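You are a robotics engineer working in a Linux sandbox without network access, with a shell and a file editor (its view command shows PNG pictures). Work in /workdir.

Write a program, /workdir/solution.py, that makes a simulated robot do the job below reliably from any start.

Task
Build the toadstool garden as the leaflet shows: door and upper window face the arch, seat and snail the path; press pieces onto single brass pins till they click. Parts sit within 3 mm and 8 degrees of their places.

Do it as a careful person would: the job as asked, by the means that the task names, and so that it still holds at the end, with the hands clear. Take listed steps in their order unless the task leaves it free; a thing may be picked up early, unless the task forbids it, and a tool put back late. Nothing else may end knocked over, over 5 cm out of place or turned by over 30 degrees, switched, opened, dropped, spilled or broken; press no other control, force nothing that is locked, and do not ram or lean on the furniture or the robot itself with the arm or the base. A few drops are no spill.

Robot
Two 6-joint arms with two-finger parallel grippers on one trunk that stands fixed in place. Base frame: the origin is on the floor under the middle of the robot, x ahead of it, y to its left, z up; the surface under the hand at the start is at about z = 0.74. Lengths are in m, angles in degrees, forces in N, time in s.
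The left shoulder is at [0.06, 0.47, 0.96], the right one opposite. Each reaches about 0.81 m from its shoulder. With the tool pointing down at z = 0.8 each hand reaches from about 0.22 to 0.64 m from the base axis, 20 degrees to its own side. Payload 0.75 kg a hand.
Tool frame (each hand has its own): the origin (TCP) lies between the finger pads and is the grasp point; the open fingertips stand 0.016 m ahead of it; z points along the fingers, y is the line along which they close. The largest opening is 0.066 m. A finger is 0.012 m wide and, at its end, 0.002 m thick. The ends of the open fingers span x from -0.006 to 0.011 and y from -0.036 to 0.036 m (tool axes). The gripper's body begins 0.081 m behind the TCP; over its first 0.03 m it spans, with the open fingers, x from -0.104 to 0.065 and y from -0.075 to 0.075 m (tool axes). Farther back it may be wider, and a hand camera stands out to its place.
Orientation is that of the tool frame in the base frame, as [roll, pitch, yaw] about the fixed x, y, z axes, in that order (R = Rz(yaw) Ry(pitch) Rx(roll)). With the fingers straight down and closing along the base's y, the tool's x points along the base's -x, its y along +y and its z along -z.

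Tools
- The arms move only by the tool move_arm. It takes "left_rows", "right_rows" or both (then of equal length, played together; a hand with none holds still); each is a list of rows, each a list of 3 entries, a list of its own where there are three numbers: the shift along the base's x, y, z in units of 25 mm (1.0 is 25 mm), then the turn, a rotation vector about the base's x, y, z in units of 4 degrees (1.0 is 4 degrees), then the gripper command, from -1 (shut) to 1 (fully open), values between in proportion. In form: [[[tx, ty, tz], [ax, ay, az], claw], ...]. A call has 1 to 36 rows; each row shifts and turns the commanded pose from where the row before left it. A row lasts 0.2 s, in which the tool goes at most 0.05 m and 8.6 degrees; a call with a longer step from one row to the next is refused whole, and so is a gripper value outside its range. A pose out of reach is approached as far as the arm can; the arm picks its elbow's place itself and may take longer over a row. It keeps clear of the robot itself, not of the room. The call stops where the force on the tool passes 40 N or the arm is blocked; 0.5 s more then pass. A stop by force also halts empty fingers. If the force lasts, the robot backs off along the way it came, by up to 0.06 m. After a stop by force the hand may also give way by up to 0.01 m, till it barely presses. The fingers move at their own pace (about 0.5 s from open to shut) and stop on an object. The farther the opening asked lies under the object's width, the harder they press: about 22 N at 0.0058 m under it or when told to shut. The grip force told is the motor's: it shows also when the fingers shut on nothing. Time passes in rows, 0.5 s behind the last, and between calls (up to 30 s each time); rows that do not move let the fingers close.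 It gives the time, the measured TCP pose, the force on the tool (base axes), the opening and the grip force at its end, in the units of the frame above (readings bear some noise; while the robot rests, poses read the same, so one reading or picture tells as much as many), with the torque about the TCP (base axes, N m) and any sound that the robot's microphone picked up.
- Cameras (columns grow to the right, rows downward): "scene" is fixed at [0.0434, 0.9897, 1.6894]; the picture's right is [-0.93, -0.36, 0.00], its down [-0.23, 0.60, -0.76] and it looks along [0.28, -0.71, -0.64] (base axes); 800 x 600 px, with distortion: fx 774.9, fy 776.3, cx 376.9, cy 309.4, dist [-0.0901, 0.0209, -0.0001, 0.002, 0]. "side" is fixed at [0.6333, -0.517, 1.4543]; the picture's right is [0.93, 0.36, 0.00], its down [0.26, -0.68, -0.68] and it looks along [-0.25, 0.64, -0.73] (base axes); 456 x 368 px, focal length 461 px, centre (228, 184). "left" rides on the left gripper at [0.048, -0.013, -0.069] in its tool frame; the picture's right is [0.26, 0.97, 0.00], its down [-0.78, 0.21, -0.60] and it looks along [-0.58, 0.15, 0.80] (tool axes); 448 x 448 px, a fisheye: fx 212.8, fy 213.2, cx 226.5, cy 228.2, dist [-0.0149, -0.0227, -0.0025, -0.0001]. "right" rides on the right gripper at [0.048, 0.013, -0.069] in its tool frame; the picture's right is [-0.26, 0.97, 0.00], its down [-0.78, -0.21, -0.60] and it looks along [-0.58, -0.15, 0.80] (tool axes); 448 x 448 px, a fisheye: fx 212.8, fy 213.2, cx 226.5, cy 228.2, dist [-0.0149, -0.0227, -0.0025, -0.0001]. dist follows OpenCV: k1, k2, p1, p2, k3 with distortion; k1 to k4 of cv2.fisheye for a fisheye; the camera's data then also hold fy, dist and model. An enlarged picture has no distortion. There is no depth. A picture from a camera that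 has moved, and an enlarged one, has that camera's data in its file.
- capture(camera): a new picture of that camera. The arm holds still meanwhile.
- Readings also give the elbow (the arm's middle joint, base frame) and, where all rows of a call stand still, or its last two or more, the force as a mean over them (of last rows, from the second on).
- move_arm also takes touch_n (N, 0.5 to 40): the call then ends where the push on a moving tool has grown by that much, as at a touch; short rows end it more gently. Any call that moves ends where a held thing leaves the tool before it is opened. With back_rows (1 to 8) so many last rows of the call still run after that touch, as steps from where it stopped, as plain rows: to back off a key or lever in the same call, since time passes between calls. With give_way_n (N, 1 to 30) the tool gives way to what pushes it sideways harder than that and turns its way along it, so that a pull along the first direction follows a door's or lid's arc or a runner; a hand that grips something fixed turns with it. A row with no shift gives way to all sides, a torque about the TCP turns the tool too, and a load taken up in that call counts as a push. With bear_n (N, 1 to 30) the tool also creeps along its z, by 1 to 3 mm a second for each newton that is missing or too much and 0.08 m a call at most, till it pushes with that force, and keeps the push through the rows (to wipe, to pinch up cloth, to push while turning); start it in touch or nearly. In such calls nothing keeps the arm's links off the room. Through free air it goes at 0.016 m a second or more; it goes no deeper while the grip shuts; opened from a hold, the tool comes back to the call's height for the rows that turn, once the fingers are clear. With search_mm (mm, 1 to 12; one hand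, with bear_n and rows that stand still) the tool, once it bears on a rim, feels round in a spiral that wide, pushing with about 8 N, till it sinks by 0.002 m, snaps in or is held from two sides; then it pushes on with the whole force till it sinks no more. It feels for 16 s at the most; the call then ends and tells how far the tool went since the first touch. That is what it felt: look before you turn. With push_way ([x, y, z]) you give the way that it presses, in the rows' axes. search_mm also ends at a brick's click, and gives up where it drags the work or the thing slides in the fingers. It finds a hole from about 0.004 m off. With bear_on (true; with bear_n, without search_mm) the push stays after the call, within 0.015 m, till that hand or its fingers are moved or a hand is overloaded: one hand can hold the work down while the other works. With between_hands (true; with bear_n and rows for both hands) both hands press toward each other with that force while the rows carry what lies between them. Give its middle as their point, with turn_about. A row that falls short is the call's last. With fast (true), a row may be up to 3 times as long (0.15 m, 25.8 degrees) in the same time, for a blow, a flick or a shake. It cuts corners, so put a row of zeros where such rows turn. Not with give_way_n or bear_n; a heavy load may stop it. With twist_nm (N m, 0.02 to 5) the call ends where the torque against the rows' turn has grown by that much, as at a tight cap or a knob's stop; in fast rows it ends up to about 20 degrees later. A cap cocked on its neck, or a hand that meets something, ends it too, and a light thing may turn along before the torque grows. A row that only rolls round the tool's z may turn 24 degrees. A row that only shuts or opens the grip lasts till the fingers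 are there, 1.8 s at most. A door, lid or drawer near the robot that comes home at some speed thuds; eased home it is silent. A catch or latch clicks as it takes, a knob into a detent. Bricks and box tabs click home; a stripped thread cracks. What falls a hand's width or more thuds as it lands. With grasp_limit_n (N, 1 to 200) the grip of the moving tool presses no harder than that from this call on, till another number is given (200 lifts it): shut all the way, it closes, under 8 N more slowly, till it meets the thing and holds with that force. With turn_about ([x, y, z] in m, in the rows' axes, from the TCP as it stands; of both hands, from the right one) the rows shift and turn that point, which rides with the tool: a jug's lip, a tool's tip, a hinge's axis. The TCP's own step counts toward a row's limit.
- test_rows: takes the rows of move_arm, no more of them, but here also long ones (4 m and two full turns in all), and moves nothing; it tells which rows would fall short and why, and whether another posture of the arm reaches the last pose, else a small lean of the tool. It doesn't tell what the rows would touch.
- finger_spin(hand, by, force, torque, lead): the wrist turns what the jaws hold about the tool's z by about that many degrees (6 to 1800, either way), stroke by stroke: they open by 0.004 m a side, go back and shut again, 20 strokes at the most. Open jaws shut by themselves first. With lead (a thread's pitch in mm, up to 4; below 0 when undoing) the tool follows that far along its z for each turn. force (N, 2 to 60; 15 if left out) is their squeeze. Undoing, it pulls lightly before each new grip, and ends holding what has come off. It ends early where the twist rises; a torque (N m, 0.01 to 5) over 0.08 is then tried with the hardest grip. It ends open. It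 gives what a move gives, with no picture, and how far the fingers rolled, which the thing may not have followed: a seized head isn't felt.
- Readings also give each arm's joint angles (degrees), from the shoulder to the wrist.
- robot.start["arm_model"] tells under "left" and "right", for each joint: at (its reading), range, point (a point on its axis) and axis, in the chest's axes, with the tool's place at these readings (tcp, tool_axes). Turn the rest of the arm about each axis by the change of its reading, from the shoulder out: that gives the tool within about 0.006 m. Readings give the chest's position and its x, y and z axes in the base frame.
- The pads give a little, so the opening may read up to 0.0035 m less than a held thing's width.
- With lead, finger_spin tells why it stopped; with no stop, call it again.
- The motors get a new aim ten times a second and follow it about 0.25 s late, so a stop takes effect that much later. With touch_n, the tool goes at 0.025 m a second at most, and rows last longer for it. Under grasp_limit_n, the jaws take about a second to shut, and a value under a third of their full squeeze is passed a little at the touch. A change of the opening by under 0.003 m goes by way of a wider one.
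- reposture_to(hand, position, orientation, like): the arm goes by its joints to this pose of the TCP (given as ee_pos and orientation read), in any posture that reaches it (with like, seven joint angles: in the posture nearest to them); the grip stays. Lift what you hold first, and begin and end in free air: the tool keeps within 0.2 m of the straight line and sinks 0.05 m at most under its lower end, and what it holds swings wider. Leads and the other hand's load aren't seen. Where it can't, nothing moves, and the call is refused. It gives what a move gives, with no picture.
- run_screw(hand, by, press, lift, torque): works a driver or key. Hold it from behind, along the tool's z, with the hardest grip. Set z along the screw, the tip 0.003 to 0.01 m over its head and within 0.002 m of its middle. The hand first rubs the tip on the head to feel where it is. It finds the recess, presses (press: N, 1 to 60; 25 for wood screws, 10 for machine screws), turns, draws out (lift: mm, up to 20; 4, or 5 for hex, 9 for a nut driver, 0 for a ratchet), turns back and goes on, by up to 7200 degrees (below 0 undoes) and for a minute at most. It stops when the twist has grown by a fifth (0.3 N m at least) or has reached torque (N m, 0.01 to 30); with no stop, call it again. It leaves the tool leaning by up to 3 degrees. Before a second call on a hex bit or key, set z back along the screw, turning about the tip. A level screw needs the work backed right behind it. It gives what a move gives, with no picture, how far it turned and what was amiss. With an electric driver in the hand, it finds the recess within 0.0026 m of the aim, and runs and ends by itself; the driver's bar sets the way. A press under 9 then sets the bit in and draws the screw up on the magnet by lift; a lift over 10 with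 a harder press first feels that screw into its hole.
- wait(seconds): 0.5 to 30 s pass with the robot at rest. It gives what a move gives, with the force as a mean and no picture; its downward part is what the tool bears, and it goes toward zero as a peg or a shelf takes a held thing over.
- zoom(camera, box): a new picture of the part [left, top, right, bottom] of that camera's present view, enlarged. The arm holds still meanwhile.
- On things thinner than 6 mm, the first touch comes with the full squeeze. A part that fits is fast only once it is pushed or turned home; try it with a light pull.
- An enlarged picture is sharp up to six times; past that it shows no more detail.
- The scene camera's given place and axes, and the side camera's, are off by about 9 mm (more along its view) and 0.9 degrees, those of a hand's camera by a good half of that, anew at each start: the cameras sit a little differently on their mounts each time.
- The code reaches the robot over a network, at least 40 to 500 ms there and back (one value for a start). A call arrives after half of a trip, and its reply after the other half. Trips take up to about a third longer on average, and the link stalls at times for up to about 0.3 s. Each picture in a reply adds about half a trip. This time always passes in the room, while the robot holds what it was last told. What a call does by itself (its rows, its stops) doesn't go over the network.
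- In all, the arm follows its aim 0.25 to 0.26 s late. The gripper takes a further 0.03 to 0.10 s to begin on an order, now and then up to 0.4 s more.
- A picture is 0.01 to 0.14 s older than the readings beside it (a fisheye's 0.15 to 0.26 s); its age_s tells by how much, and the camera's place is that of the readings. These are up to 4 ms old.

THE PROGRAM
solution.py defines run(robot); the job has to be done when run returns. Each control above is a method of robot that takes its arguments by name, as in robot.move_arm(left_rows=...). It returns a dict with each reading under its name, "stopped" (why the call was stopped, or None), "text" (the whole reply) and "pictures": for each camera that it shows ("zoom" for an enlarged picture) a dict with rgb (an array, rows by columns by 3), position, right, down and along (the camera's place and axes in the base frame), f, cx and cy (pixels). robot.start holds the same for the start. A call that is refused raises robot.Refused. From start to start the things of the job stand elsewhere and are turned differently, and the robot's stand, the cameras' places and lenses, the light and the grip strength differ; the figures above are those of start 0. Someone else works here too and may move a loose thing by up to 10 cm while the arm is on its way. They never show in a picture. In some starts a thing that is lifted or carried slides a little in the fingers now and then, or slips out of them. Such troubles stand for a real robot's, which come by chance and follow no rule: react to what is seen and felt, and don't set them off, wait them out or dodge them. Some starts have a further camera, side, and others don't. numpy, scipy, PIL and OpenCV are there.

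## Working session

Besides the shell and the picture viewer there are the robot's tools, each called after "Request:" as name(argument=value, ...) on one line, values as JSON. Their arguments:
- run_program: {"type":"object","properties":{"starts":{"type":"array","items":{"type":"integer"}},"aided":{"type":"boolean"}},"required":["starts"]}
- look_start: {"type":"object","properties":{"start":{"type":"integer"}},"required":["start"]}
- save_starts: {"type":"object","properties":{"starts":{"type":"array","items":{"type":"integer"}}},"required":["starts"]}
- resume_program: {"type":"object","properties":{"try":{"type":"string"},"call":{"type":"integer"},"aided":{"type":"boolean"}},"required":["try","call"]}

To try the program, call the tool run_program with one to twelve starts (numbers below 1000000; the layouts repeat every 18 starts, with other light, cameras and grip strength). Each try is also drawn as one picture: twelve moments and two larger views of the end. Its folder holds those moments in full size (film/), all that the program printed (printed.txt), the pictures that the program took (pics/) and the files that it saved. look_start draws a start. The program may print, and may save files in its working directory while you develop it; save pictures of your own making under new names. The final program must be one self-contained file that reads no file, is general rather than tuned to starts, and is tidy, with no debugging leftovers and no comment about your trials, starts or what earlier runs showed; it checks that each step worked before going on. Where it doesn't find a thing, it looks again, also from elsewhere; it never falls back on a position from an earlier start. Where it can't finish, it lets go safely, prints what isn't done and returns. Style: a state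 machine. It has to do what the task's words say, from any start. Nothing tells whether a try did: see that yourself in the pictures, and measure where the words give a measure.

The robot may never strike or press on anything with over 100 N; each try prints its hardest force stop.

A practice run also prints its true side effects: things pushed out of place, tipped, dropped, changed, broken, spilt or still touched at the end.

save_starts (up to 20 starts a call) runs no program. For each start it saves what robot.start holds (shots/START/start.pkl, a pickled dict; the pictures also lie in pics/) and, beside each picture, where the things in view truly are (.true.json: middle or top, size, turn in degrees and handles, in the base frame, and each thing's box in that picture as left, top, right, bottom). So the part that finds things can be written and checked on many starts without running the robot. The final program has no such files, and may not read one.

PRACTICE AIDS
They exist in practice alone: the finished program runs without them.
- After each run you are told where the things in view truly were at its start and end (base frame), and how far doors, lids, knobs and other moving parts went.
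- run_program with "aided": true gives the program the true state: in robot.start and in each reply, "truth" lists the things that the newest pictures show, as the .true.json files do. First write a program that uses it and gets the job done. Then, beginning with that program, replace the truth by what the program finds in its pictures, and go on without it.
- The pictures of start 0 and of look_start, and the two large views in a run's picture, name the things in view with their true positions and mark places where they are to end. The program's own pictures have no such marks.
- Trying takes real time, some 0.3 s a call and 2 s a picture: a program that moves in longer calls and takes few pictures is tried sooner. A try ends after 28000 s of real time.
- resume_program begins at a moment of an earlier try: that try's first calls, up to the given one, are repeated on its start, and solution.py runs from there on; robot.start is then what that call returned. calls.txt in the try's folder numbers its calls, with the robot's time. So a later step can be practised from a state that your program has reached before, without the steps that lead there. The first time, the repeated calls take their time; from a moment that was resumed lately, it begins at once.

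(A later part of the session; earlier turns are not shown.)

```bash
cd /workdir && cat src/k_job.py
```

```text
# ---------------------------------------------------------------- the job

TABLE_HEIGHT = 0.74
# Calibration views: towards the shoulder, across, distance; then turn, slant, dip and roll in degrees.
CALIBRATION_VIEWS = [
    (0.03, 0.04, 0.2, 50, 30, 8, 0), (0.03, 0, 0.36, 20, 56, 10, 0), (0.03, 0.02, 0.2, 0, 52, 10, 0),
    (0.05, 0, 0.19, -45, 40, 14, 0), (0.03, -0.04, 0.22, -80, 25, 5, 0), (0.05, 0, 0.36, -15, 40, 14, 20),
    (0.05, 0, 0.19, 0, 15, 10, 30), (-0.03, 0, 0.2, 0, 30, 16, -30), (0.05, 0, 0.22, 85, 25, 8, 0)]
SURVEY_SPOTS = [(0.32, 0.3), (0.33, 0.1), (0.34, -0.08), (0.5, -0.14), (0.5, 0.14),
                (0.66, -0.06), (0.67, 0.1), (0.75, 0.31), (0.63, 0.29), (0.49, 0.33)]
# Where to aim beside a pin, try after try.
PROBES = np.array([(0, 0, 0), (0, 0, 0), (1.2, 0, 0), (-0.6, 1, 0), (-0.6, -1, 0)]) * MM
MOST_TROUBLES = 12
EMPTY = 1.5 * MM    # fingers that are nearer than this hold nothing
SURVEY_TURNS = (0, 40, -40)
ON_TABLE = np.array([20 * MM, 20 * MM, 1 * MM, 0.3 * DEG, 0.3 * DEG, 5 * DEG])
SEATED = np.array([1 * MM, 1 * MM, 2 * MM, 3 * DEG, 3 * DEG, 3 * DEG])
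STACKED = np.array([1.5 * MM, 1.5 * MM, 0.5 * MM, 0.7 * DEG, 0.7 * DEG, 1 * DEG])


class Job:
    """The state machine. Each state is a method that returns the next one."""

    def __init__(self, robot):
        self.arms = tuple(Arm(robot, side) for side in ("left", "right"))
        self.base = self.lawn = None
        self.calibrated = False
        self.table = TABLE_HEIGHT
        self.clutter = np.full(CELLS[::-1], TABLE_HEIGHT + 0.06, np.float32)
        self.mat = None
        self.loose = []
        self.built = {}         # slot: the piece's pose on the base
        self.arm = self.arms[0]     # the arm that is out; the other is parked
        self.move = None        # the move under way
        self.held = None        # the piece's pose in the tool's frame
        self.planned = None     # the tool's pose in which the move is meant to end
        self.tries = self.replans = self.surveys = self.troubles = 0
        self.fruitless = 0      # surveys since a piece was last picked up
        self.stale = True       # things may have changed since the last survey

    # ---- getting about

    def pieces(self):
        return self.loose + [Piece(slot.kind, self.base @ place) for slot, place in self.built.items()]

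    def room(self, without=None, pieces=None):
        points = [apply(piece.place, piece.kind.skin) for piece in pieces or self.pieces() if piece is not without]
        if self.base is not None:
            points.append(apply(self.base, BASE_SKIN))
        return Room(heights_of(points), self.clutter, self.table, self.mat)

    def planner(self, piece, pieces=None, picks=None):
        return Planner(self.room(piece, pieces), self.arms, piece, picks)

    def neighbours(self, place):
        """(shape, pose) of the other pieces that may hide the one under way at this place."""
        return [(piece.kind.shape, piece.place) for piece in self.pieces()
                if piece is not self.move.piece and norm(piece.place[:2, 3] - place[:2, 3]) < 0.1]

    def use(self, arm):
        """Parks the other arm if it is out."""
        if self.arm is not arm:
            self.go(self.arm.parked)
        self.arm = arm

    def load(self):
        """Points of what the hand holds, in the tool's frame."""
        return [] if self.held is None else [apply(self.held, self.move.piece.kind.skin[::5])]

    def hand_and_load(self):
        return np.vstack([hand_points(self.arm.opening), *self.load()])

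    def go(self, tool, opening=None):
        self.arm.travel(self.arm.within_reach(tool), self.room(), self.load(), opening)

    def look(self, point, distance, half_angle, turn=0, slant=15, dip=12, roll=0):
        """A picture of a point from about the wished direction, or None if the arm cannot get there."""
        room, hand = self.room(), hand_points(FULL_OPENING)
        for share, extra in itertools.product((1, 0.75, 0.5, 0.25, 0), range(slant, 64, 3)):
            heading = self.arm.bearing(point) + share * turn * DEG
            tool = self.arm.viewpoint(point, distance, heading, extra * DEG, dip * DEG) @ upright(0, 0, 0, roll * DEG)
            clear = raised(tool, max(room.lift_needed(apply(tool, hand)), 0))
            if self.arm.reaches(clear) and tool[2, 3] > self.table + 0.095:
                self.go(clear, FULL_OPENING)
                return self.arm.snap(point, half_angle * DEG)
        return None

    def nearest_arm(self, point):
        return min(self.arms, key=lambda arm: norm(point - arm.shoulder))

    # ---- states: getting to know the arms and the table

    def start(self):
        for arm in self.arms:
            arm.reposture(arm.parked)
        return self.find_base

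    def find_base(self):
        """Looks for the lawn and maps its grass."""
        height = TABLE_HEIGHT + LAWN_HEIGHT
        for x, y in ((0.47, 0.03), (0.47, -0.15), (0.47, 0.2), (0.33, 0), (0.62, 0)):
            point = np.array([x, y, height])
            self.use(self.nearest_arm(point))
            wide = self.look_at_grass(point, 0.38, 34)
            for patch in green_patches(wide, height) if wide else ():
                if self.map_lawn(patch[:3, 3]):
                    return self.calibrate
        raise Trouble("the garden base was not found")

    def look_at_grass(self, point, distance=0.32, half_angle=26):
        """A picture of the whole base, which also sets the camera's white balance."""
        self.arm.gain = np.ones(3)
        picture = self.look(point, distance, half_angle)
        if picture:
            self.arm.gain = picture.balance()
        return picture

    def map_lawn(self, point):
        self.use(self.nearest_arm(point))
        picture = self.look_at_grass(point)
        for patch in green_patches(picture, point[2]) if picture else ():
            rough = fit_shape([picture], LAWN, patch, FREE, (24, 12, 6, 3)).place
            fit = max((fit_shape([picture], BASE, rough @ upright(0, 0, 0, yaw), FREE, (4, 3, 2, 2))
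                       for yaw in (0, math.pi)), key=lambda fit: fit.support)
            log('ref', fit.support)  # DEV
            if fit.support > 0.55:
                self.lawn = Lawn(picture, fit.place)
                self.base = upright(*fit.place[:2, 3], point[2], yaw_of(fit.place))
                return True
        return False

    def calibrate(self):
        """Looks at the lawn from many sides with each arm and fits the arms' errors."""
        sightings, seen, middle = [], self.base, self.base[:3, 3]
        for arm in sorted(self.arms, key=lambda arm: arm is not self.arm):
            self.use(arm)
            toward = rot((0, 0, arm.bearing(middle) + math.pi))
            for view in [None] + CALIBRATION_VIEWS:
                picture = (self.look(middle + toward @ (*view[:2], 0), view[2], min(22, 4.6 / view[2]), *view[3:])
                           if view else self.look_at_grass(middle))
                found = picture and self.lawn.locate(picture, seen)
                if found is not None:
                    seen = found
                    sightings.append((arm, arm.read_joints, inv(seen) @ picture.place))
        self.base, misfit = calibrate(sightings, self.base)
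        log('cal', misfit, len(sightings), self.base[:3, 3] / MM, yaw_of(self.base) / DEG)  # DEV
        keep('cal', self.base, {arm.side: (arm.offsets, arm.mount, arm.gain, arm.root) for arm in self.arms})  # DEV
        if misfit > 1.6 or len(sightings) < 16:
            for arm in self.arms:
                arm.offsets, arm.mount, arm.root = np.zeros(6), arm.told_mount, np.eye(4)
            raise Trouble("the views of the lawn do not agree")
        self.table, self.calibrated = self.base[2, 3] - LAWN_HEIGHT, True
        return self.survey

    def survey(self):
        """Looks over the whole table: where the base and the loose pieces are, and what else stands there."""
        pictures, turn = [], SURVEY_TURNS[self.surveys % len(SURVEY_TURNS)]
        self.surveys, self.fruitless, self.stale = self.surveys + 1, self.fruitless + 1, False
        for arm in sorted(self.arms, key=lambda arm: arm is not self.arm):
            self.use(arm)
            pictures += [self.look(np.array([x, y * arm.sign, self.table + 0.01]), 0.33, 24, turn, slant=27)
                         for x, y in SURVEY_SPOTS]
        pictures = [picture for picture in pictures if picture]
        self.relocate_base(pictures)
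        while slot := self.vacated(pictures):
            del self.built[slot]
        self.list_loose(pictures)
        known = [(piece.kind.shape, piece.place) for piece in self.pieces()] + [(PLINTH, self.base)]
        self.mat = find_mat(pictures, self.table)
        self.clutter = carve_clutter(pictures, self.table, self.mat, known)
        log('survey', len(self.loose), [(p.kind.name[:4], *(p.place[:2, 3] / MM).round().astype(int).tolist(), round(yaw_of(p.place) / DEG)) + (('LYING', round(lean_of(p.place) / DEG)) if p.fallen else ()) for p in self.loose])  # DEV
        keep('survey', [(p.kind.name, p.place) for p in self.loose], self.base, {LEAFLET.index(s): p for s, p in self.built.items()})  # DEV
        return self.survey if len(self.pieces()) < len(LEAFLET) and self.fruitless < 2 else self.choose

    def relocate_base(self, pictures):
        for picture in sorted(pictures, key=lambda picture: -greenish(picture.rgb).mean())[:4]:
            patches = [patch @ upright(0, 0, 0, yaw) for patch in green_patches(picture, self.base[2, 3])
                       for yaw in (0, math.pi)]
            for guess in [self.base] + patches:
                found = self.lawn.locate(picture, guess, ON_TABLE)
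                if found is not None:
                    self.base = upright(*found[:2, 3], self.table + LAWN_HEIGHT, yaw_of(found))
                    return
        raise Trouble("the garden base was not seen")

    def vacated(self, pictures):
        """A filled slot whose piece the pictures show to be gone, or None."""
        placed = {slot: (slot.kind.shape, self.base @ own) for slot, own in self.built.items()}
        for slot, (shape, place) in reversed(placed.items()):
            others = [body for other, body in placed.items() if other is not slot]
            fit = fit_shape(best_views(pictures, apply(place, slot.kind.core)), shape, place, SEATED, (4, 2), others)
            log('   filled', slot.kind.name, fit.support, fit.length)  # DEV
            if fit.length > 60 and fit.support < 0.25:
                return slot
        return None

    def list_loose(self, pictures):
        """Keeps the pieces that stand where they were and looks for the others."""
        earlier, self.loose = self.loose, []
        for piece in earlier:
            fit = fit_shape(best_views(pictures, piece.core), piece.kind.shape, piece.place, UPRIGHT, (4, 2))
            if fit.support > 0.6 and norm(gap(piece.place, fit.place)[:3]) < 3 * MM:
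                self.loose.append(piece)
        for kind in KINDS:
            count = sum(slot.kind is kind for slot in LEAFLET) - sum(piece.kind is kind for piece in self.pieces())
            self.loose += find_pieces(pictures, kind, (self.table, self.base[2, 3]), count, self.pieces())
        for piece in self.loose:
            if not piece.turn_seen and not piece.fallen:
                piece.place, piece.turn_seen = turn_by_marks(pictures, piece.kind, piece.place)

    # ---- states: one piece after another

    def choose(self):
        """Chooses the next piece and the way to bring it to its place."""
        missing = [slot for slot in LEAFLET if slot not in self.built]
        if not missing:
            return self.finish if self.fruitless else self.inspect
        if self.begin(self.fetch_early()):
            return self.approach
        due = [slot for slot in missing if slot.step == missing[0].step]
        for kind in dict.fromkeys(slot.kind for slot in due):
            if self.begin(self.plan([slot for slot in due if slot.kind is kind])):
                return self.approach
        for piece in self.loose:
            if piece.fallen and any(slot.kind is piece.kind for slot in due):
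                if self.begin(self.planner(piece).stand_up()):
                    return self.approach
        for piece in (piece for slot in due for piece in self.strays(slot)):
            if self.begin(self.planner(piece).detour(wanted=self.on_mat)):
                return self.approach
        if self.fruitless and self.begin(self.make_room({slot.kind for slot in due})):
            return self.approach
        if self.fruitless > len(SURVEY_TURNS):
            return self.finish
        raise Trouble("no way was found to fetch the " + due[0].kind.name)

    def begin(self, move):
        """Makes a move the one under way, if it is possible."""
        if move.cost == math.inf:
            return False
        self.move, move.own = move, inv(self.base) @ move.place
        self.use(move.grasp.arm)
        g = move.grasp; log('ITEM' if self.held is None else 'REPLAN', move.piece.kind.name, move.slot.spot if move.slot else f'aside {move.place[:2, 3] / MM}', 'from', move.piece.place[:2, 3] / MM, g.arm.side, g.spot / MM, 'tilt', g.after.tilt / DEG, 'cost', move.cost)  # DEV
        return True

    def strays(self, slot):
        """The loose pieces that take up some of a slot's room."""
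        room = KDTree(apply(self.base @ slot.place, slot.kind.skin[::4])[:, :2])
        return [piece for piece in self.loose
                if room.query(apply(piece.place, piece.kind.skin[::4])[:, :2])[0].min() < 2 * MM]

    def on_mat(self, place):
        return place[2, 3] < self.base[2, 3] - 2 * MM

    def plan(self, slots):
        """The best move straight to one of these slots, or to a spot from where it is easier."""
        strays = {slot: set(self.strays(slot)) for slot in slots}
        free = {piece: [slot for slot in slots if strays[slot] <= {piece}] for piece in self.loose}
        planners = [self.planner(piece) for piece in self.loose
                    if piece.kind is slots[0].kind and free[piece] and not piece.fallen]
        move = cheapest(planner.direct(slot, self.base @ slot.place)
                        for planner in planners if planner.piece.turn_seen for slot in free[planner.piece])
        if move.cost > 9:
            for planner in planners:
                piece = planner.piece
                detour = planner.detour(self.base @ free[piece][0].place,
                                        lambda place: piece.turn_seen or place[0, 1] > 0.85)
                if detour.cost + 5 + 2 * piece.detours ** 2 < move.cost:
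                    move = detour
        return move

    def fetch_early(self):
        """A move that brings out a piece which the growing garden would cut off before its turn comes."""
        for piece in (piece for piece in self.loose if not piece.within_reach and not piece.fallen):
            last = max(index for index, slot in enumerate(LEAFLET) if slot.kind is piece.kind)
< truncated lines 276-330 >
... fingers missed the " + piece.kind.name)
        self.held = inv(arm.tool) @ tool @ inv(grasp.after.tool)
        self.held[1, 3] -= apply(self.held, grasp.spot)[1]
        self.loose.remove(piece)
        piece.place = self.move.place
        self.tries = self.replans = self.fruitless = 0
        arm.clicked = False
        arm.slide(raised(arm.tool, 0.012))
        return self.carry

    def holding(self, place, height=0.0):
        """The tool's pose that holds the piece at some height over a place."""
        return raised(place, height) @ inv(self.held)

    def height(self):
        """How high the held piece is over its place."""
        return (self.arm.tool @ self.held)[2, 3] - self.move.place[2, 3]

    def carry(self):
        """Brings the piece over its place, clear of everything there."""
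        move, self.planned = self.move, self.holding(self.move.place)
        points = apply(self.planned, self.hand_and_load())
        self.go(self.holding(move.place, max(self.room().lift_needed(points), move.piece.kind.depth + 0.014)))
        self.take_aim((1.5, 0.4, 1.5, 2, 3, 3))
        if not self.as_planned():
            return self.replan
        return self.insert if move.slot else self.set_down

    def take_aim(self, spread):
        """One picture tells how the piece lies in the fingers and where its place is."""
        arm, move, kind = self.arm, self.move, self.move.piece.kind
        if arm.opening < EMPTY:
            raise Trouble("the " + kind.name + " has slipped out")
        place = arm.tool @ self.held
        picture = arm.snap(apply(place, (0, 0, max(0.75 * kind.height - 0.02, 0))), 28 * DEG)
        others = self.neighbours(place)
        fit = fit_held(picture, kind, arm.tool, place, spread, others)
        if fit.support < 0.75:
            slipped = find_slipped(picture, kind, arm.tool, self.held, others)
            fit = slipped if slipped.support > fit.support + 0.1 else fit
        pad = lambda h: h @ pose(move.grasp.spot); keep('held', kind.name, fit.place); log('  held', fit.support, fit.length, six(gap(pad(self.held), pad(inv(arm.tool) @ fit.place))), arm.opening / MM)  # DEV
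        if fit.support > 0.25:
            self.held = inv(arm.tool) @ fit.place
        if move.slot and not (self.find_place(picture) and fit.support > 0.25) and self.height() > kind.depth:
            raise Trouble("the " + kind.name + " or its place cannot be made out")
        if not kind.period:
            turn = upright(0, 0, 0, yaw_of(inv(move.place) @ self.planned @ self.held))
            move.place, move.own = move.place @ turn, move.own @ turn

    def as_planned(self):
        """Whether the hand will end in much the pose that was chosen for it."""
        change = gap(self.planned, self.holding(self.move.place))
        log('  change', six(change), self.arm.inverse(self.holding(self.move.place))[1] / DEG)  # DEV
        return norm(change[:3]) < 6 * MM and norm(change[3:]) < 6 * DEG

    def find_place(self, picture):
        """Corrects the piece's place by the lawn, and by the part of the house that it goes onto, if they show."""
        move, under = self.move, UNDER.get(self.move.slot)
        base = self.lawn.locate(picture, self.base, ON_TABLE)
        if base is None:
            base = self.lawn.locate(self.arm.snap(self.base[:3, 3], 30 * DEG), self.base, ON_TABLE)
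        log('  lawn', None if base is None else six(gap(move.place, base @ move.own))); keep('lawn', base, move.own)  # DEV
        seen = base is not None
        if seen:
            self.base = upright(*base[:2, 3], self.base[2, 3], yaw_of(base))
        place = (base if seen else self.base) @ move.own
        if under:
            expected = place @ inv(move.own) @ self.built[under]
            hiding = [(move.piece.kind.shape, place if self.held is None else self.arm.tool @ self.held)]
            fit = fit_shape([picture], under.kind.shape, expected, STACKED, (8, 4, 2, 2), hiding)
            log('  under', fit.support, fit.length, six(gap(place, fit.place @ inv(expected) @ place)))  # DEV
            if fit.support > 0.55:
                seen, place[:3, 3] = True, apply(fit.place @ inv(expected), place[:3, 3])
        if seen:
            move.place = upright(*place[:3, 3], yaw_of(place))
        return seen

    def insert(self):
        """Lowers the piece onto its pins, or lifts it for another try if it stays on top of them."""
        arm, move, depth = self.arm, self.move, self.move.piece.kind.depth
        arm.slide(self.holding(move.place, depth + 0.011))
        self.take_aim((1, 0.3, 1, 1, 2, 1))
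        if not self.as_planned():
            return self.replan
        foot = self.held[:3, 3]
        place = pose(PROBES[self.tries]) @ move.place
        arm.descend(self.holding(place, depth + 0.5 * MM), foot, 0.5 * MM)
        log('  over', six(gap(place, arm.tool @ self.held)))  # DEV
        for height in np.array([depth - MM, depth - 2.5 * MM, depth - 4.5 * MM, MM]):
            guided = self.height() < depth - 3 * MM
            arm.steer(raised(arm.tool, height - self.height()) if guided else self.holding(place, height), foot, True)
            if self.height() > height + 2 * MM:
                break
        log('  in', six(gap(place, arm.tool @ self.held)), arm.clicked)  # DEV
        for force in (2, 4, 6):
            if self.height() > depth - 3 * MM:
                arm.press(foot, force)
                log('  feel', force, six(gap(place, arm.tool @ self.held)), arm.clicked)  # DEV
        return self.press if self.height() < depth - 3 * MM else self.retry

    def press(self):
        """Presses the piece home, till it clicks if it goes onto a single brass pin."""
        arm, kind = self.arm, self.move.piece.kind
        for force in (4, 7, 10, 14, 18) if kind.clicks else (2, 4, 7, 10):
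            if not arm.clicked:
                arm.press(self.held[:3, 3], force)
                log('  press', force, six(gap(self.move.place, arm.tool @ self.held)), arm.clicked)  # DEV
            if not kind.clicks and self.height() < 1.2 * MM:
                break
        arm.ease()
        if not arm.clicked:
            self.take_aim((1, 0.3, 1, 1, 3, 1))
        log(' SEATED', kind.name, self.tries, six(gap(self.move.place, arm.tool @ self.held)), arm.clicked)  # DEV
        if not (arm.clicked if kind.clicks else self.height() < kind.depth / 2):
            return self.retry
        return self.centre if self.move.slot in HOUSE[:-1] else self.release

    def centre(self):
        """Shifts a part of the house within its play, so that the house stands straight over the ring."""
        arm, foot, middle = self.arm, self.held[:3, 3], apply(self.base, self.move.own[:3, 3])
        for _ in range(4):
            miss = (middle - apply(arm.tool, foot)) * (1, 1, 0)
            log('  centre', miss / MM)  # DEV
            if norm(miss) < 0.7 * MM:
                break
            arm.steer(pose(miss) @ arm.tool, foot, touching=True)
        return self.release

    def retry(self):
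        """Lifts the piece off its pins for another try."""
        self.tries += 1
        log('  RETRY')  # DEV
        self.arm.ease()
        self.arm.slide(raised(self.arm.tool, self.move.piece.kind.depth + 0.016 - self.height()), 3 * MM)
        if self.tries == len(PROBES):
            raise Trouble("the " + self.move.piece.kind.name + " does not go into its place")
        return self.insert if self.as_planned() else self.replan

    def set_down(self):
        """Puts the piece on a free spot; one that hangs askew is rocked till it rests."""
        arm, move, foot = self.arm, self.move, self.held[:3, 3]
        arm.slide(self.holding(move.place, 0.012))
        arm.descend(self.holding(move.place, 1.5 * MM), foot, 1.5 * MM)
        stood = rocked(move.piece.kind, move.place)
        start, pads = self.holding(move.place, -1.2 * MM), apply(inv(self.held), PAD)
        way = apply(stood, pads) - apply(move.place, pads)
        for share in np.linspace(0, 1, int(norm(way) / (3 * MM)) + 1):
            arm.steer(pose(share * way) @ start, PAD, touching=True)
        arm.ease()
        move.place = pose(np.r_[(arm.tool[:2, 3] - start[:2, 3] - way[:2]), 0]) @ stood
        return self.release

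    def release(self):
        """Opens the fingers as wide as there is room for and draws them straight up."""
        arm, move, room = self.arm, self.move, self.room()
        openings = [move.grasp.after.opening(margin) for margin in (7 * MM, 4.5 * MM, DROP_MARGIN)]
        self.held, move.piece.place = None, move.place
        move.piece.detours += 1
        self.loose.append(move.piece)
        arm.set_fingers(next((opening for opening in openings
                              if room.crowding(apply(arm.tool, hand_points(opening))) < 3), openings[-1]))
        top = arm.within_reach(raised(arm.tool, self.headroom(move.place)))
        arm.slide(top)
        log('  left', six(gap(top, arm.tool)))  # DEV
        if move.slot:
            return self.check
        return self.survey if self.stale or not (move.piece.turn_seen or move.piece.fallen) else self.choose

    def check(self):
        """Makes sure that the piece has stayed in its place."""
        arm, move, kind = self.arm, self.move, self.move.piece.kind
        picture = arm.snap(apply(move.place, kind.core * 0.7), 26 * DEG)
        self.find_place(picture)
        freedom, others = SEATED * (1, 1, 1, 1, 1, 1 if kind.period else 0.001), self.neighbours(move.place)
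        fit = max((fit_shape([picture], kind.shape, move.place @ upright(0, 0, 0, turn), freedom, (12, 6, 3, 2), others)
                   for turn in (0, math.pi)[:1 + (kind in REVERSIBLE)]), key=lambda fit: fit.support)
        fit = reconsider(picture, kind, fit, others)
        keep('check', kind.name, fit.place); log(' CHECK', kind.name, fit.support, six(gap(move.place, fit.place)))  # DEV
        off = min((gap(place, fit.place) for place in alike(kind, move.place)), key=norm)
        home = arm.clicked if kind.clicks else norm(off[:2]) < 3 * MM and off[2] < 3 * MM and norm(off[3:]) < 6 * DEG
        if fit.support < 0.25 or not home:
            move.piece.place = upright(*fit.place[:2, 3], move.place[2, 3], yaw_of(fit.place))
            raise Trouble("the " + kind.name + " has not stayed in its place")
        return self.check_facing if kind in STOREYS else self.tick_off

    def check_facing(self):
        """Looks at a storey from as near the arch's side as the arm gets, for its door and windows."""
        piece = self.move.piece
        turn = wrap(yaw_of(piece.place) + math.pi / 2 - self.arm.bearing(piece.core)) / DEG
        picture = self.look(piece.core, 0.2, 18, np.clip(turn, -100, 100), slant=42)
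        _, found, missed = match_marks([picture] if picture else [], piece.kind, piece.place)
        scores = found - 0.6 * missed
        keep('face', piece.kind.name, piece.place); log(' FACE', picture is not None, turn, found[0], missed[0], wrap(scores.argmax() * 3, 360), scores.max(), scores[range(-2, 3)].max())  # DEV
        if scores[range(-2, 3)].max() < 0.85 * scores.max() - 2:
            piece.turn_seen = False
            raise Trouble("the " + piece.kind.name + " does not face the arch")
        return self.tick_off

    def tick_off(self):
        self.loose.remove(self.move.piece)
        self.built[self.move.slot] = self.move.own
        return self.choose

    # ---- states: troubles and the end

    def after(self, trouble):
        """The state that follows a trouble."""
        print("trouble:", trouble)
        log('TROUBLE', trouble)  # DEV
        self.troubles += 1
        self.stale = True
        if self.troubles > MOST_TROUBLES + 6:
            return self.report
        if self.held is not None and self.arm.opening > EMPTY and self.troubles < MOST_TROUBLES + 3:
            return self.put_aside
        return self.let_go

    def let_go(self):
        """Opens shut fingers, after lowering what they hold as far as it safely goes."""
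        arm, points, self.held = self.arm, self.hand_and_load(), None
        if arm.claw == claw_for(0) and arm.opening > EMPTY:
            arm.slide(raised(arm.tool, min(self.room().lift_needed(apply(arm.tool, points)) - PASSING_HEIGHT, 0)))
            arm.set_fingers(min(arm.opening + 2 * PICK_MARGIN, FULL_OPENING))
        if self.troubles > MOST_TROUBLES:
            return self.finish
        return self.survey if self.calibrated else self.start

    def holder(self, held):
        """A planner for the piece in the hand, if it lay there like this."""
        grasp = self.move.grasp
        return self.planner(self.move.piece, picks=[Move(0, replace(grasp, after=grasp.after.shifted(inv(held))))])

    def replan(self):
        """The piece has shifted in the fingers, or the base has moved: looks for a new way into the slot."""
        slot = self.move.slot
        self.replans += 1
        if self.replans > 4:
            raise Trouble("the " + self.move.piece.kind.name + " does not stay put in the fingers")
        move = self.holder(self.held).direct(slot, self.base @ slot.place) if slot else Move()
        return self.carry if move.cost < 20 and self.begin(move) else self.put_aside

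    def put_aside(self):
        """Finds a spot to stand the piece on, as nearly upright as the hand can hold it."""
        kind = self.move.piece.kind
        up = self.held[:3, :3] @ kind.posture_near(self.move.piece.place)[2, :3]
        askew = math.atan2(-up[0], -up[2]) - self.move.grasp.after.tilt
        for share in np.linspace(0, 1, 5):
            held = swung(self.held, -share * askew)
            move = self.holder(held).detour()
            if move.cost < math.inf:
                level = apply(move.place, kind.skin)[:, 2].min()
                move.place = kind.resting(move.place @ inv(held) @ self.held, level)
                self.begin(move)
                return self.carry
        raise Trouble("no spot was found for the " + kind.name)

    def inspect(self):
        """Makes sure from two sides that every piece is still in its place."""
        middle = apply(self.base, (0, 0, 0.04))
        pictures = list(filter(None, (self.look(middle, 0.33, 26, turn, slant=40) for turn in (-30, 50))))
        self.relocate_base(pictures)
        if slot := self.vacated(pictures):
            raise Trouble("the " + slot.kind.name + " has left its place")
        return self.finish

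    def finish(self):
        self.go(self.arm.parked)
        return self.report

    def report(self):
        missing = [slot.kind.name for slot in LEAFLET if slot not in self.built]
        print("not in place: " + ", ".join(missing) if missing else "the garden is built")


def run(robot):
    job = Job(robot)
    state = job.start
    while state:
        try:
            state = state()
        except (Trouble, robot.Refused, ValueError, cv2.error) as trouble:
            state = job.after(trouble)
```

```bash
cd /workdir && sed -n 270,335p src/k_job.py
```

```text
        return move

    def fetch_early(self):
        """A move that brings out a piece which the growing garden would cut off before its turn comes."""
        for piece in (piece for piece in self.loose if not piece.within_reach and not piece.fallen):
            last = max(index for index, slot in enumerate(LEAFLET) if slot.kind is piece.kind)
            garden = [Piece(slot.kind, self.base @ slot.place) for slot in LEAFLET[:last]]
            waiting = [other for other in self.loose if any(slot.kind is other.kind for slot in LEAFLET[last:])]
            later = cheapest(self.planner(piece, garden + waiting).picks)
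            piece.within_reach = later.cost < 15 or piece.detours > 1
            if not piece.within_reach:
                picks = [pick for pick in self.planner(piece).picks if pick.cost + 5 < later.cost]
                planner = self.planner(piece, garden + self.loose, picks)
                move = planner.detour(self.base @ LEAFLET[last].place, self.on_mat)
                if move.cost < math.inf:
                    return move
        return Move()

    def make_room(self, kinds):
        """A move that takes a neighbour away from a piece of these kinds."""
        for piece in (piece for piece in self.loose if piece.kind in kinds):
            def distance(place):
                return norm(place[:2, 3] - piece.place[:2, 3])
            for other in sorted(self.loose, key=lambda other: distance(other.place)):
                if other is not piece and distance(other.place) < 0.15 and other.detours < 2:
                    move = self.planner(other).detour(wanted=lambda place: distance(place) > 0.17)
                    if move.cost < math.inf:
                        return move
        return Move()

    def approach(self):
        """Takes a close look at the piece from just above it."""
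        arm, piece, stance = self.arm, self.move.piece, self.move.grasp.before
        self.go(raised(piece.place @ stance.tool, self.headroom(piece.place)), stance.opening(PICK_MARGIN))
        picture = arm.snap(piece.core, 22 * DEG)
        rough, others = sweep([picture], piece.kind.shape, [piece.place], 6 * MM), self.neighbours(piece.place)
        fit = fit_shape([picture], piece.kind.shape, rough, unmoved(piece.kind, rough), (8, 4, 2, 2), others)
        fit = reconsider(picture, piece.kind, fit, others)
        keep('look', piece.kind.name, fit.place); log('  look', fit.support, six(gap(piece.place, fit.place)))  # DEV
        if fit.support < 0.4:
            self.loose.remove(piece)
            raise Trouble("the " + piece.kind.name + " is not where it was")
        change, piece.place = gap(piece.place, fit.place), fit.place
        return self.pick if norm(change[:2]) < 4 * MM and abs(change[5]) < 8 * DEG else self.choose

    def headroom(self, place):
        """How far the hand has to rise from its grasp to clear the piece."""
        top = apply(place, self.move.piece.kind.skin)[:, 2].max()
        return top - apply(place, self.move.grasp.spot)[2] + 0.024

    def pick(self):
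        arm, piece, grasp = self.arm, self.move.piece, self.move.grasp
        tool = piece.place @ grasp.before.tool
        if not arm.descend(tool, PAD, 1.2 * MM):
            raise Trouble("the hand does not get down to the " + piece.kind.name)
        log('  down', six(gap(tool, arm.tool)))  # DEV
        arm.set_fingers(0)
        log('  shut', arm.opening / MM, grasp.width / MM, six(gap(tool, arm.tool)))  # DEV
        if abs(arm.opening + MM - grasp.width) > 3 * MM:
            arm.set_fingers(grasp.before.opening(PICK_MARGIN))
            raise Trouble("the fingers missed the " + piece.kind.name)
        self.held = inv(arm.tool) @ tool @ inv(grasp.after.tool)
        self.held[1, 3] -= apply(self.held, grasp.spot)[1]
        self.loose.remove(piece)
        piece.place = self.move.place
        self.tries = self.replans = self.fruitless = 0
```

```bash
cd /workdir && cat src/g_arm.py
```

```text
# ---------------------------------------------------------------- the arms

JOINT_LOW = np.array([-120, -60, 2, -100, 8, -168]) * DEG
JOINT_HIGH = np.array([120, 69.3, 150, 100, 122, 168]) * DEG
PARKED = np.array([5, -5, 95, 0, 85, 0]) * DEG
EASY_REACH, LONGEST_REACH = 0.588, 0.6      # from the shoulder to the wrist
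JOINT_PLAY = np.array([0.26, 0.7, 0.46, 0.13, 0.13, 0.2]) * DEG     # friction lets a command lead its joint by this
JOINT_STIFFNESS = np.array([60, 255, 230, 40, 40, 10])             # N m per radian
DROOP_PER_METRE = np.array([0, 2.3, 2.4, 0, 0, 0]) * DEG
LONGEST_URGE = 55 * MM      # a fine move that asks for more has lost track of the hand
FULL_OPENING = 66 * MM
PAD = np.array([4.2, 0, 10]) * MM   # the middle of the pads in the tool's frame
TRIAL_SHIFTS = box(*[np.linspace(-1, 1, 13)] * 3)

# A finger's sections: (z, inner y, outer y, least x, greatest x) in the tool's frame, shut.
FINGER = [(16, 0.3, 1.5, -0.8, 9.3), (-33, 6, 24, -23, 24.5), (-42, 7, 26, -27, 29), (-72, 9, 26, -20, 20)]


def finger_points(opening):
    """Corners of both fingers in the tool's frame, in millimetres."""
    finger = np.vstack([box((left, right), (inner, outer), (z,)) for z, inner, outer, left, right in FINGER])
    finger[:, 1] += opening / MM / 2
    return finger, finger * (1, -1, 1)


def claw_for(opening):
    return 2 * opening / FULL_OPENING - 1


class Arm:
    """One arm with its camera. Poses are true poses; root, offsets and mount turn readings into them."""

    def __init__(self, robot, side):
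        self.robot, self.side = robot, side
        self.sign = 1 if side == "left" else -1
        model = robot.start["arm_model"][side]
        points = np.array(model["point"])
        upper = points[3] - points[1]
        self.shoulder = points[1] + robot.start["chest position"]
        self.upper, self.fore = norm(upper), norm(points[5] - points[3])
        self.hand = norm(model["tcp"] - points[5])
        self.crook = math.atan2(norm(upper[:2]), upper[2]) - model["at"][1] * DEG
        self.offsets, self.root = np.zeros(6), np.eye(4)
        self.take(robot.start)
        self.lens = robot.start["pictures"][side]
        axes = np.array([self.lens[name] for name in ("right", "down", "along")]).T
        self.mount = inv(self.read_pose) @ pose(self.lens["position"], Rotation.from_matrix(axes).as_matrix())
        self.told_mount = self.mount
        self.gain = np.ones(3)
        self.aim = self.read_pose
        self.lead = np.zeros(6)
        self.aim_lost = False
        self.claw = 1.0
        self.clicked = False

    # ---- kinematics

    def frames(self, joints):
        """The tool's pose, and each joint's axis and a point on it."""
        waist = rot((0, 0, joints[0]))
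        slope = joints[1] + self.crook
        elbow = self.shoulder + waist @ (math.sin(slope), 0, math.cos(slope)) * self.upper
        fore = waist @ rot((0, joints[1] + joints[2] - math.pi / 2, 0)) @ rot((joints[3], 0, 0))
        wrist = elbow + fore[:, 0] * self.fore
        hand = fore @ rot((0, joints[4], 0)) @ rot((joints[5], 0, 0)) @ rot((0, math.pi / 2, 0))
        axes = np.array([(0, 0, 1), waist[:, 1], waist[:, 1], fore[:, 0], fore[:, 1], hand[:, 2]])
        points = np.array([self.shoulder, self.shoulder, elbow, wrist, wrist, wrist])
        return pose(wrist + hand[:, 2] * self.hand, hand), axes, points

    def forward(self, joints):
        return self.root @ self.frames(joints)[0]

    def inverse(self, tool):
        return self.solve(inv(self.root) @ tool)

    def solve(self, tool):
        x, y, z = tool[:3, 3] - tool[:3, 2] * self.hand - self.shoulder
        out = math.hypot(x, y)
        cosine = min((out ** 2 + z ** 2 - self.upper ** 2 - self.fore ** 2) / (2 * self.upper * self.fore), 1)
        bend = math.acos(cosine)
        inner = math.atan2(self.fore * math.sin(bend), self.upper + self.fore * cosine)
        waist, shoulder, elbow = math.atan2(y, x), math.atan2(out, z) - inner - self.crook, bend + self.crook
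        fore = rot((0, 0, waist)) @ rot((0, shoulder + elbow - math.pi / 2, 0))
        wrist = fore.T @ tool[:3, :3] @ rot((0, -math.pi / 2, 0))
        return np.array([waist, shoulder, elbow, math.atan2(wrist[1, 0], -wrist[2, 0]),
                         math.acos(np.clip(wrist[0, 0], -1, 1)), math.atan2(wrist[0, 1], wrist[0, 2])])

    def stretch(self, tool):
        return norm(tool[:3, 3] - tool[:3, 2] * self.hand - self.shoulder)

    def reaches(self, tool, limit=EASY_REACH):
        if self.stretch(tool) > limit:
            return False
        joints = self.inverse(tool)
        return bool(((joints > JOINT_LOW) & (joints < JOINT_HIGH)).all())

    def bearing(self, point):
        return math.atan2(point[1] - self.shoulder[1], point[0] - self.shoulder[0])

    def take(self, reply):
        self.reply = reply
        turn = Rotation.from_euler("xyz", reply[self.side + "_orientation"], degrees=True).as_matrix()
        self.read_pose = pose(reply[self.side + "_ee_pos"], turn)
        self.opening = reply[self.side + "_opening"]
        told = np.delete(reply[self.side + "_joint angles"], 2) * DEG * np.where([1, 0, 0, 1, 0, 1], -self.sign, 1)
        self.read_joints = told + np.clip(self.solve(self.read_pose) - told, -0.05 * DEG, 0.05 * DEG)

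    @property
    def joints(self):
        return self.read_joints + self.offsets

    @property
    def tool(self):
        return self.forward(self.joints)

    @property
    def parked(self):
        return self.forward(PARKED * (-self.sign, 1, 1, 1, 1, 1))

    # ---- motion

    def command_for(self, joints, lead):
        """The angles to command so that the joints stop at the given angles."""
        tool, axes, points = self.frames(joints)
        levers = -np.cross(axes, tool[:3, 3] - 0.12 * tool[:3, 2] - points)[:, 2]
        return joints - self.offsets - DROOP_PER_METRE * levers + lead

    def play(self, commands):
        """Runs through commanded poses."""
        rows = []
        for command in commands:
            step = gap(self.aim, command).round(7)
            count = int(max(norm(step[:3]) / 0.048, norm(step[3:]) / (8.4 * DEG))) + 1
            step /= count
            rows += [[(step[:3] / 0.025).tolist(), (step[3:] / (4 * DEG)).tolist(), float(self.claw)]] * count
            self.aim = command
        for first in range(0, len(rows), 36):
            self.take(self.robot.move_arm(**{self.side + "_rows": rows[first:first + 36]}))
            for sound in re.findall(r"heard:.*", self.reply["text"]):
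                self.clicked = "pop" not in sound and ("snap" in sound or self.clicked)
            heard(self.reply)  # DEV
            if self.reply["stopped"]:
                self.forget_aim()
                if "left the tool" in self.reply["stopped"] and self.claw > claw_for(0):
                    return self.play(commands[-1:])
                raise Trouble("the arm was stopped: " + self.reply["stopped"])
            if "out of reach" in self.reply["text"]:
                self.guess_aim()
                self.aim_lost = True
                raise Trouble("the arm is at the end of its reach")

    def forget_aim(self):
        """After a stop, the robot takes the measured pose for the commanded one."""
        self.aim, self.aim_lost = self.read_pose, True
        self.lead = np.clip(self.solve(self.aim) - self.command_for(self.joints, 0), -JOINT_PLAY, JOINT_PLAY)

    def guess_aim(self):
        """Takes the commanded pose to be the one that holds the arm where it is."""
        self.aim = self.frames(self.command_for(self.joints, self.lead))[0]

    def follow(self, path, trimmed=False):
        """Moves through joint angles, taking up each joint's play where it turns round.

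        A trimmed move also makes up for what the joints miss their aim by now.
        """
        trim = (self.solve(self.aim) - self.command_for(self.joints, self.lead)) * trimmed
        commands, before = [], self.joints
        for joints in path + path[-1:]:
            self.lead = np.clip(self.lead + (joints - before) * JOINT_PLAY / (0.1 * DEG), -JOINT_PLAY, JOINT_PLAY)
            commands.append(self.frames(self.command_for(joints, self.lead) + trim)[0])
            before = joints
        self.play(commands)

    def slide(self, tool, stride=10 * MM):
        """A short and straight move."""
        self.follow(self.line(self.tool, tool, stride), trimmed=True)

    def slopes(self, point):
        """How a point of the tool's frame shifts, and how the tool turns, with each joint."""
        tool, axes, pivots = self.frames(self.joints)
        return np.c_[np.cross(axes, apply(tool, point) - pivots), axes]

    def urge(self, command, touching):
        """Changes the commanded pose a little and notes how far each command then leads its joint."""
        if norm(gap(self.aim, command)[:3]) > LONGEST_URGE:
            raise Trouble("the hand does not follow")
        change, before = self.solve(command) - self.solve(self.aim), self.joints
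        self.play([command])
        moved = self.joints - before
        self.lead = self.lead + change - moved
        if not touching:
            driven = (moved * change > 0) & (np.minimum(np.abs(moved), np.abs(change)) > 0.1 * DEG)
            self.lead += 0.7 * driven * (np.sign(moved) * JOINT_PLAY - self.lead)
            self.lead = np.clip(self.lead, -JOINT_PLAY, JOINT_PLAY)

    def miss(self, tool, point):
        return apply(tool, point) - apply(self.tool, point)

    def steer(self, tool, point, touching=False):
        """Brings a point of the tool's frame to where it is in this pose, above all sideways.

        Rows that turn the tool scatter, so this is a pure shift, chosen with the joints' play in mind.
        """
        slopes = self.slopes(point)
        per_shift = np.linalg.inv(slopes)[:3]
        wanted = np.r_[self.miss(tool, point), gap(self.tool, tool)[3:]]
        leeway = np.array([0.22 * MM, 0.22 * MM, 0.6 * MM, 1.0 * DEG, 1.0 * DEG, 1.0 * DEG])
        best = wanted[:3]
        for spread in np.array([12, 4, 1.2, 0.3]) * MM:
            shifts = best + spread * TRIAL_SHIFTS
            leads = self.lead + shifts @ per_shift
            slack = np.clip(leads, -JOINT_PLAY, JOINT_PLAY)
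            costs = ((((leads - slack) @ slopes - wanted) / leeway) ** 2).sum(1)
            costs += (((slack - self.lead) / (0.7 * DEG)) ** 2).sum(1)
            best = shifts[costs.argmin()]
        self.urge(pose(best) @ self.aim, touching)
        log('    steer', wanted[:3] / MM, best / MM, '->', self.miss(tool, point) / MM, gap(self.tool, tool)[3:] / DEG)  # DEV

    def descend(self, tool, point, tolerance):
        """Comes down to a pose in short steps, and hardly at all while the point is off to a side.

        It gives up where something bears the hand.
        """
        history = []
        for step in range(20):
            miss = self.miss(tool, point)
            aside, height, allowed = norm(miss[:2]), -miss[2], tolerance * max(1, step / 6)
            if aside < allowed and height < MM:
                return True
            history = history[-4:] + [(height, self.aim[2, 3])]
            if height > 1.5 * MM and np.ptp(history, axis=0)[0] < 1.5 * MM and history[0][1] - history[-1][1] > 8 * MM:
                return False
            stride = 2 * MM if aside > allowed + height / 6 else min(height / 2 + MM, 10 * MM)
            self.steer(raised(tool, max(height - stride, 0)), point)
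        return False

    def press(self, point, force, readiness=1.0):
        """Bears straight down at a point of the tool's frame, each joint about to move as a descent needs."""
        slopes = self.slopes(point)
        descent = -np.linalg.inv(slopes)[2]
        lead = -force * slopes[:, 2] / JOINT_STIFFNESS + readiness * JOINT_PLAY * np.tanh(descent / 0.5)
        self.urge(self.frames(self.solve(self.aim) + lead - self.lead)[0], touching=True)

    def ease(self):
        """Stops pressing, so that the hand stays where it is when the fingers open."""
        self.press(PAD, 0, readiness=0.5)

    def set_fingers(self, opening):
        self.claw = claw_for(opening)
        self.play([self.aim])

    def within_reach(self, tool):
        """The pose, drawn towards the shoulder as far as it is out of reach."""
        wrist = tool[:3, 3] - tool[:3, 2] * self.hand - self.shoulder
        out = norm(wrist[:2])
        excess = max(0.0, out - math.sqrt((LONGEST_REACH + MM) ** 2 - wrist[2] ** 2))
        return pose(-wrist * (1, 1, 0) * excess / out) @ tool

    def line(self, start, end, stride):
        step = gap(start, end)
        count = int(max(norm(step[:3]), 0.25 * norm(step[3:])) / stride) + 1
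        return [self.inverse(self.within_reach(nudged(start, step * k / count))) for k in range(1, count + 1)]

    def swing(self, start, end):
        count = int(np.max(np.abs(end - start) / (np.array([4, 4, 6, 8, 8, 8]) * DEG))) + 1
        return list(np.linspace(start, end, count + 1)[1:])

    def reposture(self, tool):
        """Goes to a pose in free air, and so makes the commanded pose known again."""
        self.lead = np.zeros(6)
        self.aim = self.frames(self.command_for(self.inverse(tool), self.lead))[0]
        self.take(self.robot.reposture_to(
            hand=self.side, position=self.aim[:3, 3].tolist(),
            orientation=Rotation.from_matrix(self.aim[:3, :3]).as_euler("xyz", degrees=True).tolist()))

    def travel(self, goal, room, load=(), opening=None):
        """Goes straight up, across above everything on the way, and straight down; the fingers move up there."""
        points = np.vstack([hand_points(width)[::3] for width in {self.opening, opening or self.opening}] + list(load))
        start = self.tool
        level = min(start[2, 3], goal[2, 3])
        for _ in range(6):
            def lifted(tool):
                return self.within_reach(raised(tool, max(0.0, level - tool[2, 3])))
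            ends = [self.inverse(lifted(tool)) for tool in (start, goal)]
            across = [lifted(self.forward(joints)) for joints in [ends[0]] + self.swing(*ends)]
            needs = [room.lift_needed(apply(tool, points)) + tool[2, 3] for tool in across]
            short = [need for need, tool in zip(needs, across) if need > tool[2, 3] + MM]
            if not short:
                break
            level = max(short)
        rise, path = self.line(start, across[0], 0.025), [self.inverse(tool) for tool in across + across[-1:]]
        if opening is not None and claw_for(opening) != self.claw:
            self.follow(rise)
            self.claw, rise = claw_for(opening), []
        self.follow(rise + path + self.line(across[-1], goal, 0.02))
        if self.aim_lost:
            self.guess_aim()
            self.aim_lost = False

    # ---- camera

    def snap(self, point, half_angle):
        """An enlarged picture about the direction of a point."""
        camera = self.tool @ self.mount
        x, y, z = apply(inv(camera), point)
        off = math.hypot(x, y) + 1e-9
        middle = np.array([x, y]) / off * min(math.atan2(off, z), 62 * DEG - 1.2 * half_angle) * self.lens["f"]
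        middle += self.lens["cx"], self.lens["cy"]
        half = half_angle * self.lens["f"]
        reply = self.robot.zoom(camera=self.side, box=np.r_[middle - half, middle + half].round().astype(int).tolist())
        hand = [Solid("black", apply(inv(self.mount), points * MM) / MM) for points in finger_points(self.opening)]
        keep_shot(self, reply)  # DEV
        return Picture(reply["pictures"]["zoom"], camera, self.gain, hand)

    def viewpoint(self, point, distance, heading, slant, dip=14 * DEG):
        """The tool pose that shows a point from this distance and direction, dip above the picture's middle."""
        camera = hand_axes(heading, slant + dip) @ rot((0, 0, math.pi / 2))
        sight = hand_axes(heading, slant)[:, 2]
        return pose(point - distance * sight, camera) @ inv(self.mount)


def calibrate(sightings, base):
    """Fits the arms' errors to (arm, joint readings, camera pose on the base) triples.

    Returns the base's pose and how badly the sightings fit, where 1 is usual.
    """
    arms = list(dict.fromkeys(arm for arm, _, _ in sightings))
    per_arm = np.r_[np.array([1.5, 0.7, 0.7, 3, 2, 3]) * DEG, [4 * MM] * 3, [0.4 * DEG] * 3,
                    np.array([2.5, 2.5, 1.5]) * MM, np.array([0.4, 0.4, 0.01]) * DEG]
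    spread = np.r_[50 * MM, 50 * MM, 1.5 * MM, 20 * DEG, np.tile(per_arm, len(arms))]
    noise = np.array([0.25 * MM] * 3 + [0.07 * DEG] * 3)

    def unpack(values):
        values = values * spread
        place = upright(*(base[:3, 3] + values[:3]), yaw_of(base) + values[3])
        return place, {arm: (own[:6], nudged(arm.told_mount, own[6:12]),
                             nudged(pose(arm.shoulder), own[12:]) @ pose(-arm.shoulder))
                       for arm, own in zip(arms, values[4:].reshape(-1, 18))}

    def misses(values):
        place, found = unpack(values)
        errors = []
        for arm, joints, camera in sightings:
            offsets, mount, root = found[arm]
            errors.append(gap(root @ arm.frames(joints + offsets)[0] @ mount, place @ camera) / noise)
        return np.concatenate(errors + [values])

    values = least_squares(misses, np.zeros(len(spread)), max_nfev=6).x
    solution = least_squares(misses, values, loss="soft_l1", f_scale=2, max_nfev=6)
    place, found = unpack(solution.x)
    for arm in arms:
        arm.offsets, arm.mount, arm.root = found[arm]
    return place, np.sqrt(np.mean(solution.fun ** 2))
```

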